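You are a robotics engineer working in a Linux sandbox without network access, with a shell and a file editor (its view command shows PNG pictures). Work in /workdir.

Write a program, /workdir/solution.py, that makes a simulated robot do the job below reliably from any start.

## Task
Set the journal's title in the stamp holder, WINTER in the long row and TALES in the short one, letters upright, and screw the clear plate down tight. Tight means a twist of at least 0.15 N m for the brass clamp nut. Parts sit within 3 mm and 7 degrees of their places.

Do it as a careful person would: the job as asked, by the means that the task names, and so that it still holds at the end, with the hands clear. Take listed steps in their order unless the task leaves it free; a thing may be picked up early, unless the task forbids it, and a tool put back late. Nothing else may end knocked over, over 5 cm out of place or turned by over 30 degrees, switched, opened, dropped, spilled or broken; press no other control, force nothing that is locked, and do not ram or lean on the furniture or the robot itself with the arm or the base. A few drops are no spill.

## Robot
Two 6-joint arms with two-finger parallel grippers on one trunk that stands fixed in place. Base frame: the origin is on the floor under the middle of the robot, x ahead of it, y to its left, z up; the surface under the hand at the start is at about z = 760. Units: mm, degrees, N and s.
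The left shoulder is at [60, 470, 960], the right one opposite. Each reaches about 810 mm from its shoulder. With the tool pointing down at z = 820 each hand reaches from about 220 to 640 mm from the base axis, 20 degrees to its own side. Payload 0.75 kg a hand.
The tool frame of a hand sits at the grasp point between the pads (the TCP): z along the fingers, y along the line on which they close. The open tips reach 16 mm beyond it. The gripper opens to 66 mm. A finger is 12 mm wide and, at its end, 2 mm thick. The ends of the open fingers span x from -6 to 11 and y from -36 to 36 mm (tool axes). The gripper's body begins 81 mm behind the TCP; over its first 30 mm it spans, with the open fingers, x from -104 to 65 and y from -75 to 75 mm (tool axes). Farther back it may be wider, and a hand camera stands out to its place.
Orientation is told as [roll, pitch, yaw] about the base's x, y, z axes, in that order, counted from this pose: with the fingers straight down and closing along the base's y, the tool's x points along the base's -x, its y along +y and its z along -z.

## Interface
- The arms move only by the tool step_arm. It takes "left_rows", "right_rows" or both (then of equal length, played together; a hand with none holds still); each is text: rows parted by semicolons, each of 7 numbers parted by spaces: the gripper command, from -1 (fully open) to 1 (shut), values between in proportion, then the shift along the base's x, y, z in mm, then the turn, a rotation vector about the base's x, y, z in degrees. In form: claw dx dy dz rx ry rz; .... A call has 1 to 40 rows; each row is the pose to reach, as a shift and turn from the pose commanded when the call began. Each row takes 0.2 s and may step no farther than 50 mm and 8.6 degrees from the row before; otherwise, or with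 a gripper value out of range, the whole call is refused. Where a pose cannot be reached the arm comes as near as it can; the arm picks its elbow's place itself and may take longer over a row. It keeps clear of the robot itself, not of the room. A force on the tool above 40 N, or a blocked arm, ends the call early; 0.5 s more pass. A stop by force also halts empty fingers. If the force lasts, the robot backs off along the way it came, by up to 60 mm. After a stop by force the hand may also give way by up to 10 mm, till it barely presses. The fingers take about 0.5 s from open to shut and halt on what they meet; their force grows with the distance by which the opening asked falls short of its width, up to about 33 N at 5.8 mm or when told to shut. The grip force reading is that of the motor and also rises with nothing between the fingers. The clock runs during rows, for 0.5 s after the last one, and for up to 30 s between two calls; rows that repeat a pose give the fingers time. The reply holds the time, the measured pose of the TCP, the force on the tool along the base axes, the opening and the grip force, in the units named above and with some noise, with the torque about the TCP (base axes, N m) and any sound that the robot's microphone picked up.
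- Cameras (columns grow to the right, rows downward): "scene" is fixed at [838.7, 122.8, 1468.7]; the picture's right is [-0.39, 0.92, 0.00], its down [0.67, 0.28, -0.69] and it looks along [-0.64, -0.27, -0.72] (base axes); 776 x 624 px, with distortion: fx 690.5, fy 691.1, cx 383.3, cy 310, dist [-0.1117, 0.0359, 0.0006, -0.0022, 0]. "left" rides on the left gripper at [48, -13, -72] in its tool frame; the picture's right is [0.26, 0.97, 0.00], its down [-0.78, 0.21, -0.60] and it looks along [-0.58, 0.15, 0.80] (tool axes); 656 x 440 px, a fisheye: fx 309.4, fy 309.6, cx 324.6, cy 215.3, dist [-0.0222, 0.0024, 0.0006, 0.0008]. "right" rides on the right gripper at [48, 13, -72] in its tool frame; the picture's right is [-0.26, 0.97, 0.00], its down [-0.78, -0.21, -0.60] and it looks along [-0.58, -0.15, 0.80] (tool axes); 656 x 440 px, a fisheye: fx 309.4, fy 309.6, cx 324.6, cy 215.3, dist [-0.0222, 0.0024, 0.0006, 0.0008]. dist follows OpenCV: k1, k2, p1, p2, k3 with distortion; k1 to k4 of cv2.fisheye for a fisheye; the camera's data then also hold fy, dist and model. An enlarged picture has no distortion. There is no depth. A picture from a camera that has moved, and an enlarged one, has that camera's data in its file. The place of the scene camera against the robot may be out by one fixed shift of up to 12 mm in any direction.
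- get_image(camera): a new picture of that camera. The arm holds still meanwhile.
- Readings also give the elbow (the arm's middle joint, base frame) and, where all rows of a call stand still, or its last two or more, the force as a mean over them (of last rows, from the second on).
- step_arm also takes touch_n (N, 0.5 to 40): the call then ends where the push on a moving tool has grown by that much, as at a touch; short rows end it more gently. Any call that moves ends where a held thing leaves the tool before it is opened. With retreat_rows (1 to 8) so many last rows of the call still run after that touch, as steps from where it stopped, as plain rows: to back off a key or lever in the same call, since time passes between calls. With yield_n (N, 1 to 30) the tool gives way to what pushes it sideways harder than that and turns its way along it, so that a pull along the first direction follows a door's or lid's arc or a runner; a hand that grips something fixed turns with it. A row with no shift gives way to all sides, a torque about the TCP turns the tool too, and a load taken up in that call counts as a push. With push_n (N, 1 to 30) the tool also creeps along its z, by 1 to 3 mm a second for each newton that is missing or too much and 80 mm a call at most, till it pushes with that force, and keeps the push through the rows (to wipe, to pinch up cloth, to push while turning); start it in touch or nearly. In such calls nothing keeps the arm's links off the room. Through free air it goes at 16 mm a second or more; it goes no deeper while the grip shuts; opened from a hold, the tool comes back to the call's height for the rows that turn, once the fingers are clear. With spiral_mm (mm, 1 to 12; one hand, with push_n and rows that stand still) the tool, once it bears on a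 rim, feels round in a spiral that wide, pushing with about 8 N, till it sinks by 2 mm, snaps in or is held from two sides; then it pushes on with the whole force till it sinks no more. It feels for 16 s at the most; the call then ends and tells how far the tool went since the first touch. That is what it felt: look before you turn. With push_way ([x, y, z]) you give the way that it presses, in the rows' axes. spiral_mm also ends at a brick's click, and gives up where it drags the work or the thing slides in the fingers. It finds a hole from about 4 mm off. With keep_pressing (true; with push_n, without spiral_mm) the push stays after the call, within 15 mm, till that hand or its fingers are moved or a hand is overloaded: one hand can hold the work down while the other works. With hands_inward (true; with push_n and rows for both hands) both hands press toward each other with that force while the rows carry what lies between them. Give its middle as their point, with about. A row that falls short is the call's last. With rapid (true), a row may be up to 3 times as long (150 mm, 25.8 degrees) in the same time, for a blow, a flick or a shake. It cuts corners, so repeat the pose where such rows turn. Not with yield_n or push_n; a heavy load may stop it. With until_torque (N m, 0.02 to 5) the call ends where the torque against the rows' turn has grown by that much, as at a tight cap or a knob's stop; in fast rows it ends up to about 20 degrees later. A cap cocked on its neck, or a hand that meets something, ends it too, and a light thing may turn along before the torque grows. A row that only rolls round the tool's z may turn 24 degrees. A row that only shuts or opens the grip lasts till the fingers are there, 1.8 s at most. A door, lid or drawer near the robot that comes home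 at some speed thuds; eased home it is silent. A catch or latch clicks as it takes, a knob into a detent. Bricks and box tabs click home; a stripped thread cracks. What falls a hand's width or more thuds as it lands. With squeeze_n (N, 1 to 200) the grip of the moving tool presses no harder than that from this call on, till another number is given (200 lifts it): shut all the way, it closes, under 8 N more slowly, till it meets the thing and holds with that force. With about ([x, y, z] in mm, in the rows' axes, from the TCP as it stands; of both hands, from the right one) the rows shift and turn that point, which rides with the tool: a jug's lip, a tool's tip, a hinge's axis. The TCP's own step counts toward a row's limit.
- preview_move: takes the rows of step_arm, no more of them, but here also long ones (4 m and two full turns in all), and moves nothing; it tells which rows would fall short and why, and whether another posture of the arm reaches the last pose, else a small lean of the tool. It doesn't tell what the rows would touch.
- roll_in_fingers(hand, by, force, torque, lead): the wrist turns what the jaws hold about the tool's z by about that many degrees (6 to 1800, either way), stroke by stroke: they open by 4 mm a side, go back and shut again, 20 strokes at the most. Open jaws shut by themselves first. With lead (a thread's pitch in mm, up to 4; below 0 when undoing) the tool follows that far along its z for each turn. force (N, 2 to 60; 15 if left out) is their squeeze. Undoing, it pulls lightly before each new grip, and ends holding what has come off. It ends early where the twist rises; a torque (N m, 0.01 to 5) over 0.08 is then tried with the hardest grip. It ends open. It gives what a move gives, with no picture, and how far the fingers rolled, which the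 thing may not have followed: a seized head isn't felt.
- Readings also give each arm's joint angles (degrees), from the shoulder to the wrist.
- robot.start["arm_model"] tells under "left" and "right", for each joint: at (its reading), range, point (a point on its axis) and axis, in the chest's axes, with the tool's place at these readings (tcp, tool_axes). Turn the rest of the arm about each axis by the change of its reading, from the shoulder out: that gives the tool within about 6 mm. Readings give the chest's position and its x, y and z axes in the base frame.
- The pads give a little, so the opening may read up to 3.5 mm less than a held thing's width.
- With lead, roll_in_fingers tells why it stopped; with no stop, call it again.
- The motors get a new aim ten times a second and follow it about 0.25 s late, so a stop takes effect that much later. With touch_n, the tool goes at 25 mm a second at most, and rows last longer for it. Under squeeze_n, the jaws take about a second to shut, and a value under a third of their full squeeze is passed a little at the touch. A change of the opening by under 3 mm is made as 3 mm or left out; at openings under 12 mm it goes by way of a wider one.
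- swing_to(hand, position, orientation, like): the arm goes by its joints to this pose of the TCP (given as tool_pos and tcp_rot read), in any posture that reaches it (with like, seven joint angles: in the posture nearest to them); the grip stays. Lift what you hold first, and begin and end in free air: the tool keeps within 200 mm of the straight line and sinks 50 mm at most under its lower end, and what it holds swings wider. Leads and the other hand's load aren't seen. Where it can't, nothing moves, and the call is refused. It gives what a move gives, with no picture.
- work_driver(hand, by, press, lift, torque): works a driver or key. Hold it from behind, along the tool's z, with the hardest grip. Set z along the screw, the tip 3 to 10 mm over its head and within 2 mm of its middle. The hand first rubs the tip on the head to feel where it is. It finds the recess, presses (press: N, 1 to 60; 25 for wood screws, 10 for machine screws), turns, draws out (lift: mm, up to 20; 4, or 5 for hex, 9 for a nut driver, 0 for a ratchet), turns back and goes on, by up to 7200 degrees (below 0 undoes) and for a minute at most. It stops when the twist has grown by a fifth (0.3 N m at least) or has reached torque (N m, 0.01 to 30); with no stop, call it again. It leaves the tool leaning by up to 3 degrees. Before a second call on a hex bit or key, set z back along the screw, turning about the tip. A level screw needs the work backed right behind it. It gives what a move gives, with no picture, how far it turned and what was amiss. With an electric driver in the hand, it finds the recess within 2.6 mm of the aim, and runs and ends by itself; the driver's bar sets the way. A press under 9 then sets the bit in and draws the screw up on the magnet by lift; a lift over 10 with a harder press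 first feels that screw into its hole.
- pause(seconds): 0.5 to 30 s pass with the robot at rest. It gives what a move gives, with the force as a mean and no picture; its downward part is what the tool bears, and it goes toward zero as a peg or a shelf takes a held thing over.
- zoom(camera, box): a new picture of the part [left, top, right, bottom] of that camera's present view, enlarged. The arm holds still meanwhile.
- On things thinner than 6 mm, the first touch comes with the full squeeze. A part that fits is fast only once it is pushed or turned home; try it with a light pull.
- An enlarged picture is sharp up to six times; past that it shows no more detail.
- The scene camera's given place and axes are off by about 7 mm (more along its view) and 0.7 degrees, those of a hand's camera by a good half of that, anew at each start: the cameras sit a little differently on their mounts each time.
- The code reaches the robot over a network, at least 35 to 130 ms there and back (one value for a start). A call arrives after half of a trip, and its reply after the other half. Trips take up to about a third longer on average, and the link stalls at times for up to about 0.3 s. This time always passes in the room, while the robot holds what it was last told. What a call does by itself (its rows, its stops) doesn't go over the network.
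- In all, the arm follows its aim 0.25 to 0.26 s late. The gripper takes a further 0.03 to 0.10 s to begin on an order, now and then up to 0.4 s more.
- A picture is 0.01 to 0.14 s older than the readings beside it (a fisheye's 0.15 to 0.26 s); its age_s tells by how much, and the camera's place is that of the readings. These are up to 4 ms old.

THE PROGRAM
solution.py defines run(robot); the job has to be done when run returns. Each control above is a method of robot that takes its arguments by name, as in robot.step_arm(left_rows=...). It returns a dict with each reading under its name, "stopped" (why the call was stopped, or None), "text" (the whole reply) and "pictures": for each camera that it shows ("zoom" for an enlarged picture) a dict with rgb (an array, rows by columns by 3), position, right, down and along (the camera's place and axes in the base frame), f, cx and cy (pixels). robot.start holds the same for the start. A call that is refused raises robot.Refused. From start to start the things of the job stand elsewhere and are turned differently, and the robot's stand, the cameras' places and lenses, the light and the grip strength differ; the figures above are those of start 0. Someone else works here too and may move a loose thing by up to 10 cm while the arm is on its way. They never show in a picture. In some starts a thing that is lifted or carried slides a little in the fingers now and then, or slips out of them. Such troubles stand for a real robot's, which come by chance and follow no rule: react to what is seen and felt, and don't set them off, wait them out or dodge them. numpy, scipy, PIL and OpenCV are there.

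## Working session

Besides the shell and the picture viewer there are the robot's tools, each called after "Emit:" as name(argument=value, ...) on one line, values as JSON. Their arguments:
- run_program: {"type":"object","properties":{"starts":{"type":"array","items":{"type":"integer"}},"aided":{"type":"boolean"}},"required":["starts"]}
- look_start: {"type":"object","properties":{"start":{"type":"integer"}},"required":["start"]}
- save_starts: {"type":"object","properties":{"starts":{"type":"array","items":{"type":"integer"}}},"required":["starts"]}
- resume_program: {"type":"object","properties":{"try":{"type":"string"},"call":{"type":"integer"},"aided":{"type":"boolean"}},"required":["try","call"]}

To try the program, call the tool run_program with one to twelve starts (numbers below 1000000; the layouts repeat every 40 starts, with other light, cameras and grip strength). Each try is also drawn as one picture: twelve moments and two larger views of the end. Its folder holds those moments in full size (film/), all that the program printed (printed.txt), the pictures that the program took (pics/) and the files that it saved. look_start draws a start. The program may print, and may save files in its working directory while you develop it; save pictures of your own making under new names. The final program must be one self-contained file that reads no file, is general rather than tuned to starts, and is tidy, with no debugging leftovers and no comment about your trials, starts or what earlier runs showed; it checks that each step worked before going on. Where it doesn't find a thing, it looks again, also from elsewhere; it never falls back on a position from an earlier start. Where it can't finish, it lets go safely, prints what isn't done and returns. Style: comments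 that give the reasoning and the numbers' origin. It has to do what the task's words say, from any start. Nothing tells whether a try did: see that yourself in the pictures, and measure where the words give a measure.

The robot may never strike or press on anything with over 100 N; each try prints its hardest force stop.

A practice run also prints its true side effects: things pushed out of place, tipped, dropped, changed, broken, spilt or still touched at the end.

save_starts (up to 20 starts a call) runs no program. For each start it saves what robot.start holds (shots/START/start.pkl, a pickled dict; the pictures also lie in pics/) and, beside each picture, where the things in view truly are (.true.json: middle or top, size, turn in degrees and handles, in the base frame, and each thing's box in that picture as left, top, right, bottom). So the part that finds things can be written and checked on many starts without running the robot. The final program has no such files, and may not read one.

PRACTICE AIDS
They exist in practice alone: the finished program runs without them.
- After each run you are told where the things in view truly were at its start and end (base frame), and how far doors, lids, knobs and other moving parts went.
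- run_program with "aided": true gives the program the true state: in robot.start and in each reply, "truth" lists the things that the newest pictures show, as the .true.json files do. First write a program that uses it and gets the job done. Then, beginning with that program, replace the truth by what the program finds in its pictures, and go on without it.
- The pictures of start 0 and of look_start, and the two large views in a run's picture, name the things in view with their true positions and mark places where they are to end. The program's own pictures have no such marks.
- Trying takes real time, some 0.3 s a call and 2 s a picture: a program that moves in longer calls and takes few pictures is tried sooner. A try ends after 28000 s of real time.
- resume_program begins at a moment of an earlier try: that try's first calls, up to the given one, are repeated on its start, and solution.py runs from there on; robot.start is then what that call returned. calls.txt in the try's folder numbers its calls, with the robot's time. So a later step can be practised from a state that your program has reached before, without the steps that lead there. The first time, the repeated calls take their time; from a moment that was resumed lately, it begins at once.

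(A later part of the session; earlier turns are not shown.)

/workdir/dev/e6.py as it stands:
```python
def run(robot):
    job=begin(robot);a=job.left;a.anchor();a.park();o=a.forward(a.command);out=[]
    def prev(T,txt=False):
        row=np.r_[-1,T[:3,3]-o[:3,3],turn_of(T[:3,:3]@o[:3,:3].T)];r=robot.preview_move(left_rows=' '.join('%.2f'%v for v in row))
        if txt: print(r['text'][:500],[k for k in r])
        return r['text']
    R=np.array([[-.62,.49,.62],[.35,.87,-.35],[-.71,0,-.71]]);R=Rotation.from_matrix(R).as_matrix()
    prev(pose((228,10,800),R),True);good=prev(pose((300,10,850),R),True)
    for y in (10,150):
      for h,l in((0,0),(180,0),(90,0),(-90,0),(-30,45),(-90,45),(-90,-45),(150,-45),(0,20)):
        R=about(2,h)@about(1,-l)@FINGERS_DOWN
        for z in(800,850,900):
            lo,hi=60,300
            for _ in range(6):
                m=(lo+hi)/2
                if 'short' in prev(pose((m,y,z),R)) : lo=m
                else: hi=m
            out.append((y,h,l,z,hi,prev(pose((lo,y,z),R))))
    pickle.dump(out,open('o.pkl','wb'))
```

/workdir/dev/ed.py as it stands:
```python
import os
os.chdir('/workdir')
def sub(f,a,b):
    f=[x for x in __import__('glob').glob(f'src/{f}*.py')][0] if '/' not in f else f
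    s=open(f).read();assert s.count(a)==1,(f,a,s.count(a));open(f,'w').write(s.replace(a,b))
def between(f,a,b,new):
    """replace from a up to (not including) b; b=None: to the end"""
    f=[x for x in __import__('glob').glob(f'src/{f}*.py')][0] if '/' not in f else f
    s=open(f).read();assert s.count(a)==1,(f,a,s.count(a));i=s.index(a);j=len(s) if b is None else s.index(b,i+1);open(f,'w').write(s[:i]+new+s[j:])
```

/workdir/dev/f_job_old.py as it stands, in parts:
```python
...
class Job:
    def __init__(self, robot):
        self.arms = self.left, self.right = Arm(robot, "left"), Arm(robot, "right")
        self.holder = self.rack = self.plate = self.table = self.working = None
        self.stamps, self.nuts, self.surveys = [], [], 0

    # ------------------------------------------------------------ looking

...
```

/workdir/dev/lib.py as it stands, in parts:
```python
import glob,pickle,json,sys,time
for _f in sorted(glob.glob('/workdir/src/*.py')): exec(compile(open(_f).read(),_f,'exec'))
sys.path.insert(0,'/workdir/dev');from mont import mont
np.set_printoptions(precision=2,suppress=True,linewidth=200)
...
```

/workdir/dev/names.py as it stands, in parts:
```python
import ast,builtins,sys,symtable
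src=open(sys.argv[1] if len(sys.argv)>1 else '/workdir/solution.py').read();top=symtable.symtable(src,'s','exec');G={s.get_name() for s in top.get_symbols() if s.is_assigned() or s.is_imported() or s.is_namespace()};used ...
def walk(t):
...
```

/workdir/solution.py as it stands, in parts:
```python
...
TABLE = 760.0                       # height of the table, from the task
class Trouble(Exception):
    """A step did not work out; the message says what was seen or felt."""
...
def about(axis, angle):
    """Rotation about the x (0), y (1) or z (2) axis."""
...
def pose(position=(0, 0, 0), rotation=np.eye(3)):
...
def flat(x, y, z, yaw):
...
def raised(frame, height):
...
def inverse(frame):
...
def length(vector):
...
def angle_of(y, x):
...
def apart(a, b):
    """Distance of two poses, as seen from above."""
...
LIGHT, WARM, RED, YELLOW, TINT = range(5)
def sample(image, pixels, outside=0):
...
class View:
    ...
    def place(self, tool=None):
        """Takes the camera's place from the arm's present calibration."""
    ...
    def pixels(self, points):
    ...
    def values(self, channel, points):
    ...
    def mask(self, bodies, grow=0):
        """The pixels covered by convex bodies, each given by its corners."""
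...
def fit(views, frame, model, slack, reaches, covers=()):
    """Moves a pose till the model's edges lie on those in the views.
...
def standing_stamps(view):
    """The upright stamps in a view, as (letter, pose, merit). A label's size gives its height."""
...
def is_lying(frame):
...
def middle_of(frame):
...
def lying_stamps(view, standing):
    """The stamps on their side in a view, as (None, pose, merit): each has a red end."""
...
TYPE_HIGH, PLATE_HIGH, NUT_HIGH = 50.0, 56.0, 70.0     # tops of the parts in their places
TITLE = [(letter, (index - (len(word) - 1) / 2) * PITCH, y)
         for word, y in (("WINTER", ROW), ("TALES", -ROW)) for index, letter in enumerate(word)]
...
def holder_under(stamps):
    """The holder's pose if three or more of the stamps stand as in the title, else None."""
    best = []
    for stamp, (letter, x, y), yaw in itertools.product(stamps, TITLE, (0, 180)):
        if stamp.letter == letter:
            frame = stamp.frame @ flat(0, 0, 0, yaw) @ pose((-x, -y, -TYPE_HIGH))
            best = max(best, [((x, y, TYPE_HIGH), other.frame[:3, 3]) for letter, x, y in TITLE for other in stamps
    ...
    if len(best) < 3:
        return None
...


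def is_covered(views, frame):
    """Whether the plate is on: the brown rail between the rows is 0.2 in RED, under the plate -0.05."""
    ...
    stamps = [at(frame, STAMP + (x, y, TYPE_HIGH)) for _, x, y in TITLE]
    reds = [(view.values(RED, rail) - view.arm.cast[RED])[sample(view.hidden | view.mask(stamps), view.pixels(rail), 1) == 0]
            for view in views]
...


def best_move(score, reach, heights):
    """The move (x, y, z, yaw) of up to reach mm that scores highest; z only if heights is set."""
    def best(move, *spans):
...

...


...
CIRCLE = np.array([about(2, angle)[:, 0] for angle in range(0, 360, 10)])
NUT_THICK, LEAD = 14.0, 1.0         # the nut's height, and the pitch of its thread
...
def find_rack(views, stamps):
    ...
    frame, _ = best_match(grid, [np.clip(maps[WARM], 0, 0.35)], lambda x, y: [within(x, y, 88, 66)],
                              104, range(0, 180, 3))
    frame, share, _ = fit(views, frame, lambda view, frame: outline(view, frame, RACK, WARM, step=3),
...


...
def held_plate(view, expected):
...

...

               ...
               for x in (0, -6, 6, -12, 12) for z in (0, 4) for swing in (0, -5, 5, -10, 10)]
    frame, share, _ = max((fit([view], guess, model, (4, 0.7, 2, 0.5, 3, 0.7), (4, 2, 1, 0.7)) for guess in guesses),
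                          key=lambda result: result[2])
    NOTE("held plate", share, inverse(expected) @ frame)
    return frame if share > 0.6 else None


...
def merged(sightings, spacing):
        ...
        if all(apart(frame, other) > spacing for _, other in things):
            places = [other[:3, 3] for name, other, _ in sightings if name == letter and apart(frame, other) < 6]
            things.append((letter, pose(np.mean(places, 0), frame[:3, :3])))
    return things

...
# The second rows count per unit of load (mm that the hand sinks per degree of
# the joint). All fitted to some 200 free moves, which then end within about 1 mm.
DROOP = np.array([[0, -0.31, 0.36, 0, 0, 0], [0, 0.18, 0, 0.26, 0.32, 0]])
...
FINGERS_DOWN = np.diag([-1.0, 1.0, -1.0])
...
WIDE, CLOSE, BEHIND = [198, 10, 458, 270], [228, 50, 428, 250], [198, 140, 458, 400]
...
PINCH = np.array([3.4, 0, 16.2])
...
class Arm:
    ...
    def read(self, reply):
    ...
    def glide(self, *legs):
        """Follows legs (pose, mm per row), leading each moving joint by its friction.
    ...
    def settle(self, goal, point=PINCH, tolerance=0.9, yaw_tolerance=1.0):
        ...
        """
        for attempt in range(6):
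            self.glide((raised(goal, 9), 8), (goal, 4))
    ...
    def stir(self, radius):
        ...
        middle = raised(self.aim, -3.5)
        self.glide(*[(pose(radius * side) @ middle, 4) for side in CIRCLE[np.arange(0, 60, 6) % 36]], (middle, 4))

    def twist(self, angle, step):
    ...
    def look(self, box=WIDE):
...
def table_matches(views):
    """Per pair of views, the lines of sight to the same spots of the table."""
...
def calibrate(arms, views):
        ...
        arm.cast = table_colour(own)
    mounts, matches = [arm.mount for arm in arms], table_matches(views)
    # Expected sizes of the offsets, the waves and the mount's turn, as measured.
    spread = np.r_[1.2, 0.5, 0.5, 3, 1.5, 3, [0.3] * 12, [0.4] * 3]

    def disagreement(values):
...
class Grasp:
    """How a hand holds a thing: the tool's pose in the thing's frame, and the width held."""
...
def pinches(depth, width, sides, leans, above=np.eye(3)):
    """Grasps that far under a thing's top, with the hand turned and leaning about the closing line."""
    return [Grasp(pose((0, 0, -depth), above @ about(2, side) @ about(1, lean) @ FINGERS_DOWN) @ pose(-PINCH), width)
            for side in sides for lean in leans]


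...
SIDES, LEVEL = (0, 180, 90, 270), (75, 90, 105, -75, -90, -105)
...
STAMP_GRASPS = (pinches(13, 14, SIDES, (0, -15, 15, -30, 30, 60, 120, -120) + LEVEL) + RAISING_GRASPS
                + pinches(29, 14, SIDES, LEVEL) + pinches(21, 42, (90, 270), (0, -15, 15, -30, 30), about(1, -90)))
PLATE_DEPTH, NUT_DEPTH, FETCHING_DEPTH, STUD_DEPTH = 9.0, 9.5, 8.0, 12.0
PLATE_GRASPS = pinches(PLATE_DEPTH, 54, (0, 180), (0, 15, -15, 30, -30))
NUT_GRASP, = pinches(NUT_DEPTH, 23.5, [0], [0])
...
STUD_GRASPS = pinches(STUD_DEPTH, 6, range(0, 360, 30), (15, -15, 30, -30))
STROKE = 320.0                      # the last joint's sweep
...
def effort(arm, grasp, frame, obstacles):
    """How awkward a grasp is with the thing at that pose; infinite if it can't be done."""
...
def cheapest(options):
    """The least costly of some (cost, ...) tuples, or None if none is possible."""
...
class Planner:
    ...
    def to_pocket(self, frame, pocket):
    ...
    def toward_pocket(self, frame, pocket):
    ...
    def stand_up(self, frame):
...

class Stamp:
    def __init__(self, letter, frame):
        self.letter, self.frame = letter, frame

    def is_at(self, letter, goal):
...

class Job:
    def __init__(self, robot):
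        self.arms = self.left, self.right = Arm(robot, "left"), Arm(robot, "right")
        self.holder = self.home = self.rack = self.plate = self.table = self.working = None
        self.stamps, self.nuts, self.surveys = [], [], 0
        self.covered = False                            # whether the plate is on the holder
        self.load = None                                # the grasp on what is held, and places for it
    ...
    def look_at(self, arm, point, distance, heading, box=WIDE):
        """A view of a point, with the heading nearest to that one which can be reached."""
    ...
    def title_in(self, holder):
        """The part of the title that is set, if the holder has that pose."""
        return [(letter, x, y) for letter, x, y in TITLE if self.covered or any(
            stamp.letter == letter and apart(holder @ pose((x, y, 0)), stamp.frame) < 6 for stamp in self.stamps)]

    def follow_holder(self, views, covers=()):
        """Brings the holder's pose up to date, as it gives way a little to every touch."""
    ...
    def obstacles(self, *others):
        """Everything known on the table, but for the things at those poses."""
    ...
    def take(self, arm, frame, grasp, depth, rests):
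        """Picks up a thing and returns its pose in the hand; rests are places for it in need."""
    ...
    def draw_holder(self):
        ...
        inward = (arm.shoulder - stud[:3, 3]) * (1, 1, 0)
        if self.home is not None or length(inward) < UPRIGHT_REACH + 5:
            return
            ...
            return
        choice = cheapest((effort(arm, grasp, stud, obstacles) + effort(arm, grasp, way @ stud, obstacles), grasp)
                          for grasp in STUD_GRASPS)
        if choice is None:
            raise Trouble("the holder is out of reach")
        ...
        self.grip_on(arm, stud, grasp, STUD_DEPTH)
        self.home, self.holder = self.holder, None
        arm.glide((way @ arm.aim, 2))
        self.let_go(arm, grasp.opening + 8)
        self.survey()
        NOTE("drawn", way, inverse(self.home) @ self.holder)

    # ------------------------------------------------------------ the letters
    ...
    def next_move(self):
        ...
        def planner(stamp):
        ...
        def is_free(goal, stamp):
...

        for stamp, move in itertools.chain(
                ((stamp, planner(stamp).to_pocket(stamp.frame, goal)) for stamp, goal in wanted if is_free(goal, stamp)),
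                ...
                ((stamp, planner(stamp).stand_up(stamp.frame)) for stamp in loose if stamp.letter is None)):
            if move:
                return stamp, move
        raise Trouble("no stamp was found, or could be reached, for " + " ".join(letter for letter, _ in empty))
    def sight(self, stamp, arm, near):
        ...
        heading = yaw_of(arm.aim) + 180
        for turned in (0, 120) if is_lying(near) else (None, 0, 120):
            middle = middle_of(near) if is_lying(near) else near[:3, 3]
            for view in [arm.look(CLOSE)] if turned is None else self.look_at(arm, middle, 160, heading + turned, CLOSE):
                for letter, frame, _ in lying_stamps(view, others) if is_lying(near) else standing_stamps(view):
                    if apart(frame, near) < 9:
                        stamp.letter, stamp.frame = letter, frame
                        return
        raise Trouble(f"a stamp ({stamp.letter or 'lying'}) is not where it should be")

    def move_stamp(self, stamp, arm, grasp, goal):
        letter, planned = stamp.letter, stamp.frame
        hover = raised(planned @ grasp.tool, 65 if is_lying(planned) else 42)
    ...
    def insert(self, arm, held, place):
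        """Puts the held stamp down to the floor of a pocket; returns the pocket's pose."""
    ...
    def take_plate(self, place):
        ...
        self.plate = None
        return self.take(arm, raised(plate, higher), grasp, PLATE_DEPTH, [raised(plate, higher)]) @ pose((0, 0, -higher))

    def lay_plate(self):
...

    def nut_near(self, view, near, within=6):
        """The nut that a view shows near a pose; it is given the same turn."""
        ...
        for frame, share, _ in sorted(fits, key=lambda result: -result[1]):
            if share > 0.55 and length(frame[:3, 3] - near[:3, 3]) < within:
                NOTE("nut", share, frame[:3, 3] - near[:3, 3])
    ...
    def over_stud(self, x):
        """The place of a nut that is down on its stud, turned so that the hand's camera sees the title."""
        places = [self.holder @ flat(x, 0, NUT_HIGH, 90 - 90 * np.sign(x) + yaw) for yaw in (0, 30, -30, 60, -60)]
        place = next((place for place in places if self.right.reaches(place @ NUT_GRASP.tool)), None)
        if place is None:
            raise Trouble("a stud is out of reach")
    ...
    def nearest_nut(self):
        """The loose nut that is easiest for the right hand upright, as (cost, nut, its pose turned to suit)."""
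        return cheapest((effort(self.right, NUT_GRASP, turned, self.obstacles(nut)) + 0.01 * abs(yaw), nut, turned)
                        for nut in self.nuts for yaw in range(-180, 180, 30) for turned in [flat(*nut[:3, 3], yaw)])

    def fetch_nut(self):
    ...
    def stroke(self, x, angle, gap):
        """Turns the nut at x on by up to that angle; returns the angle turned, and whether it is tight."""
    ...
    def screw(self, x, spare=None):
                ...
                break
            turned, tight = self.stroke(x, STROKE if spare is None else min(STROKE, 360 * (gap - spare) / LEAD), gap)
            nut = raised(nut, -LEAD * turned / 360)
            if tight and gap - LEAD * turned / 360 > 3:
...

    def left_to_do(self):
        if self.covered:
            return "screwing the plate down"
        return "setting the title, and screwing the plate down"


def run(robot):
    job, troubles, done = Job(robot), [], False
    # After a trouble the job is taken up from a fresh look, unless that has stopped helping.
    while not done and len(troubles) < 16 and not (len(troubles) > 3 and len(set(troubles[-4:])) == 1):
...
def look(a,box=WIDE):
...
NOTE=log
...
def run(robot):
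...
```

```bash
cd /workdir/dev; cat > /tmp/ed1.py <<'EOF'
import sys; sys.path.insert(0,'/workdir/dev')
from ed import *
between('c2','''    best = []
    for stamp, (letter, x, y), yaw''','''def is_covered''','''    def pairs(frame):
        return [((x, y, TYPE_HIGH), stamp.frame[:3, 3]) for letter, x, y in TITLE for stamp in stamps
                if stamp.letter == letter and apart(frame @ pose((x, y, 0)), stamp.frame) < 7]

    best = max((pairs(stamp.frame @ flat(0, 0, 0, yaw) @ pose((-x, -y, -TYPE_HIGH)))
                for stamp, (letter, x, y), yaw in itertools.product(stamps, TITLE, (0, 180))
                if stamp.letter == letter), key=len, default=[])
    if len(best) < 3:
        return None
    places, seen = np.array(best).swapaxes(0, 1)
    (x, y, _), (u, v, _) = (places - places.mean(0)).T, (seen - seen.mean(0)).T
    yaw = angle_of(x @ v - y @ u, x @ u + y @ v)
    return flat(*seen.mean(0)[:2], TABLE + TYPE_HIGH, yaw) @ pose(-places.mean(0))


''')
between('c2','''    reds = [(view.values(RED, rail)''','''def best_move''','''    reds = [[1]]
    for view in views:
        shown = sample(view.hidden | view.mask(stamps), view.pixels(rail), 1) == 0
        reds.append(view.values(RED, rail)[shown] - view.arm.cast[RED])
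    return np.median(np.concatenate(reds)) < 0.05


''')
sub('c3','''                              104, range(0, 180, 3))''','''                          104, range(0, 180, 3))''')
sub('c3','''    frame, share, _ = max((fit([view], guess, model, (4, 0.7, 2, 0.5, 3, 0.7), (4, 2, 1, 0.7)) for guess in guesses),
                          key=lambda result: result[2])
''','''    fits = [fit([view], guess, model, (4, 0.7, 2, 0.5, 3, 0.7), (4, 2, 1, 0.7)) for guess in guesses]
    frame, share, _ = max(fits, key=lambda result: result[2])
''')
sub('c3','''            places = [other[:3, 3] for name, other, _ in sightings if name == letter and apart(frame, other) < 6]
''','''            places = [other[:3, 3] for name, other, _ in sightings
                      if name == letter and apart(frame, other) < 6]
''')
sub('d_','''        self.glide(*[(pose(radius * side) @ middle, 4) for side in CIRCLE[np.arange(0, 60, 6) % 36]], (middle, 4))
''','''        sides = CIRCLE[np.arange(0, 60, 6) % 36]
        self.glide(*[(pose(radius * side) @ middle, 4) for side in sides], (middle, 4))
''')
sub('d_','''# the joint). All fitted to some 200 free moves, which then end within about 1 mm.''','''# the joint). All are fitted to the readings after free moves, to within about 1 mm.''')
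sub('d_','''    mounts, matches = [arm.mount for arm in arms], table_matches(views)
''','''    mounts, matches = [arm.mount for arm in arms], table_matches(views)
    if not matches:
        return np.inf
''')
sub('e_','''    return [Grasp(pose((0, 0, -depth), above @ about(2, side) @ about(1, lean) @ FINGERS_DOWN) @ pose(-PINCH), width)
            for side in sides for lean in leans]
''','''    hands = [above @ about(2, side) @ about(1, lean) @ FINGERS_DOWN for side in sides for lean in leans]
    return [Grasp(pose((0, 0, -depth), hand) @ pose(-PINCH), width) for hand in hands]
''')
sub('e_','''                + pinches(29, 14, SIDES, LEVEL) + pinches(21, 42, (90, 270), (0, -15, 15, -30, 30), about(1, -90)))
''','''                + pinches(29, 14, SIDES, LEVEL)
                + pinches(21, 42, (90, 270), (0, -15, 15, -30, 30), about(1, -90)))
''')
sub('f_','''class Stamp:
''','''class Stamp:
    """A stamp as last seen; the letter of a lying one is not known."""

''')
sub('f_','''class Job:
''','''class Job:
    """What is known of the things on the table, and the steps of the work."""

''')
sub('f_','''        self.holder = self.home = self.rack = self.plate = self.table = self.working = None
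        self.stamps, self.nuts, self.surveys = [], [], 0
''','''        self.holder = self.rack = self.plate = self.table = self.working = None
        self.stamps, self.nuts, self.surveys = [], [], 0
        self.drawn = False                              # whether the holder has been drawn nearer
''')
sub('f_','''        if self.home is not None or length''','''        if self.drawn or length''')
sub('f_','''        self.home, self.holder = self.holder, None
''','''        self.drawn, self.holder = True, None
''')
sub('f_','''        NOTE("drawn", way, inverse(self.home) @ self.holder)
''','')
sub('f_','''        return [(letter, x, y) for letter, x, y in TITLE if self.covered or any(
            stamp.letter == letter and apart(holder @ pose((x, y, 0)), stamp.frame) < 6 for stamp in self.stamps)]
''','''        return [(letter, x, y) for letter, x, y in TITLE
                if self.covered or any(apart(holder @ pose((x, y, 0)), stamp.frame) < 6
                                       for stamp in self.stamps if stamp.letter == letter)]
''')
sub('f_','''        choice = cheapest((effort(arm, grasp, stud, obstacles) + effort(arm, grasp, way @ stud, obstacles), grasp)
                          for grasp in STUD_GRASPS)
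''','''        choice = cheapest((sum(effort(arm, grasp, end, obstacles) for end in (stud, way @ stud)), grasp)
                          for grasp in STUD_GRASPS)
''')
between('f_','''        for stamp, move in itertools.chain(''','''            if move:
                return stamp, move''','''        direct = ((stamp, planner(stamp).to_pocket(stamp.frame, goal))
                  for stamp, goal in wanted if is_free(goal, stamp))
        # One that stands wrongly in the holder also goes by way of the table.
        indirect = ((stamp, planner(stamp).toward_pocket(stamp.frame, goal)) for stamp, goal in wanted
                    if not planner(stamp).to_pocket(stamp.frame, goal) or apart(stamp.frame, self.holder) < 70)
        unread = ((stamp, planner(stamp).stand_up(stamp.frame)) for stamp in loose if stamp.letter is None)
        for stamp, move in itertools.chain(direct, indirect, unread):
''')
between('f_','''        for turned in (0, 120) if is_lying(near)''','''        raise Trouble(f"a stamp ({stamp''','''        middle = middle_of(near) if is_lying(near) else near[:3, 3]
        for turned in (0, 120) if is_lying(near) else (None, 0, 120):
            views = ([arm.look(CLOSE)] if turned is None
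                     else self.look_at(arm, middle, 160, heading + turned, CLOSE))
            for view in views:
                for letter, frame, _ in lying_stamps(view, others) if is_lying(near) else standing_stamps(view):
                    if apart(frame, near) < 9:
                        stamp.letter, stamp.frame = letter, frame
                        return
''')
sub('f_','''        return self.take(arm, raised(plate, higher), grasp, PLATE_DEPTH, [raised(plate, higher)]) @ pose((0, 0, -higher))
''','''        gripped = raised(plate, higher)
        return self.take(arm, gripped, grasp, PLATE_DEPTH, [gripped]) @ pose((0, 0, -higher))
''')
sub('f_','def nut_near(self, view, near, within=6):','def nut_near(self, view, near, reach=6):')
sub('f_','length(frame[:3, 3] - near[:3, 3]) < within:','length(frame[:3, 3] - near[:3, 3]) < reach:')
sub('f_','''        places = [self.holder @ flat(x, 0, NUT_HIGH, 90 - 90 * np.sign(x) + yaw) for yaw in (0, 30, -30, 60, -60)]
''','''        places = [self.holder @ flat(x, 0, NUT_HIGH, 90 - 90 * np.sign(x) + yaw)
                  for yaw in (0, 30, -30, 60, -60)]
''')
sub('f_','''        return cheapest((effort(self.right, NUT_GRASP, turned, self.obstacles(nut)) + 0.01 * abs(yaw), nut, turned)
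                        for nut in self.nuts for yaw in range(-180, 180, 30) for turned in [flat(*nut[:3, 3], yaw)])
''','''        options = []
        for nut, yaw in itertools.product(self.nuts, range(-180, 180, 30)):
            turned = flat(*nut[:3, 3], yaw)
            cost = effort(self.right, NUT_GRASP, turned, self.obstacles(nut)) + 0.01 * abs(yaw)
            options.append((cost, nut, turned))
        return cheapest(options)
''')
sub('f_','''            turned, tight = self.stroke(x, STROKE if spare is None else min(STROKE, 360 * (gap - spare) / LEAD), gap)
''','''            angle = STROKE if spare is None else min(STROKE, 360 * (gap - spare) / LEAD)
            turned, tight = self.stroke(x, angle, gap)
''')
between('f_','''    def left_to_do(self):''','''def run(robot):''','''    def left_to_do(self):
        if self.covered:
            return "screwing the plate down tight"
        placed = [] if self.holder is None else self.title_in(self.holder)
        letters = [f"setting {place[0]}" for place in TITLE if place not in placed]
        return ", ".join(letters + ["laying the plate on", "screwing it down"])


''')
EOF
python3 /tmp/ed1.py
cat > final.py <<'EOF'
"""Builds the final solution.py: src without the NOTE lines."""
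import glob,re
parts=[re.sub(r'^ *NOTE\(.*\)\n','',open(f).read(),flags=re.M).strip('\n') for f in sorted(glob.glob('/workdir/src/*.py'))]
open('/workdir/solution.py','w').write('\n\n\n'.join(parts)+'\n')
EOF
python3 final.py; python3 names.py; cd ..; grep -n "NOTE\|open(\|pickle\|home" solution.py; awk 'length>112 {print FNR": "length}' solution.py; wc solution.py
python3 - <<'EOF'
import ast,symtable
src=open('/workdir/solution.py').read()
def walk(t):
    if t.get_type()=='function' or str(t.get_type()).endswith('FUNCTION'):
        free=set()
        def fr(c):
            for s in c.get_symbols():
                if s.is_free(): free.add(s.get_name())
            for d in c.get_children(): fr(d)
        for c in t.get_children(): fr(c)
        for s in t.get_symbols():
            if s.is_local() and not s.is_referenced() and s.get_name() not in free and s.get_name() not in('_','self','.0'): print(t.get_name(),s.get_name())
    for c in t.get_children(): walk(c)
walk(symtable.symtable(src,'s','exec'))
EOF
```

```text
unused {'run', 'PITCH', 'label_picture'}
unused methods []
 1910 11929 92721 solution.py
blobs least
blobs parts
fit covers
best_match method
ring sign
ring channel
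ring step
pairs frame
held_plate expected
held_plate model
held_plate pinch
model view
model frame
nut_edges view
nut_edges frame
finger_hulls width
send origin
line a
line b
settle attempt
stir radius
roll pinch
model frame
disagreement cameras
pinches depth
pinches width
pinches leans
pinches above
move frame
move grasps
obstacles others
over_stud x
take_nut nut
left_to_do placed
```

```bash
cd /workdir/dev; python3 - <<'EOF'
from ed import *
sub('d_','for attempt in range(6):','for _ in range(6):')
EOF
cd /workdir/dev; python3 final.py; python3 names.py; cd ..; python3 -c "
import solution as s
print(len(s.TITLE))"; rm -rf __pycache__
```

```text
unused {'run', 'label_picture', 'PITCH'}
unused methods []
11
```

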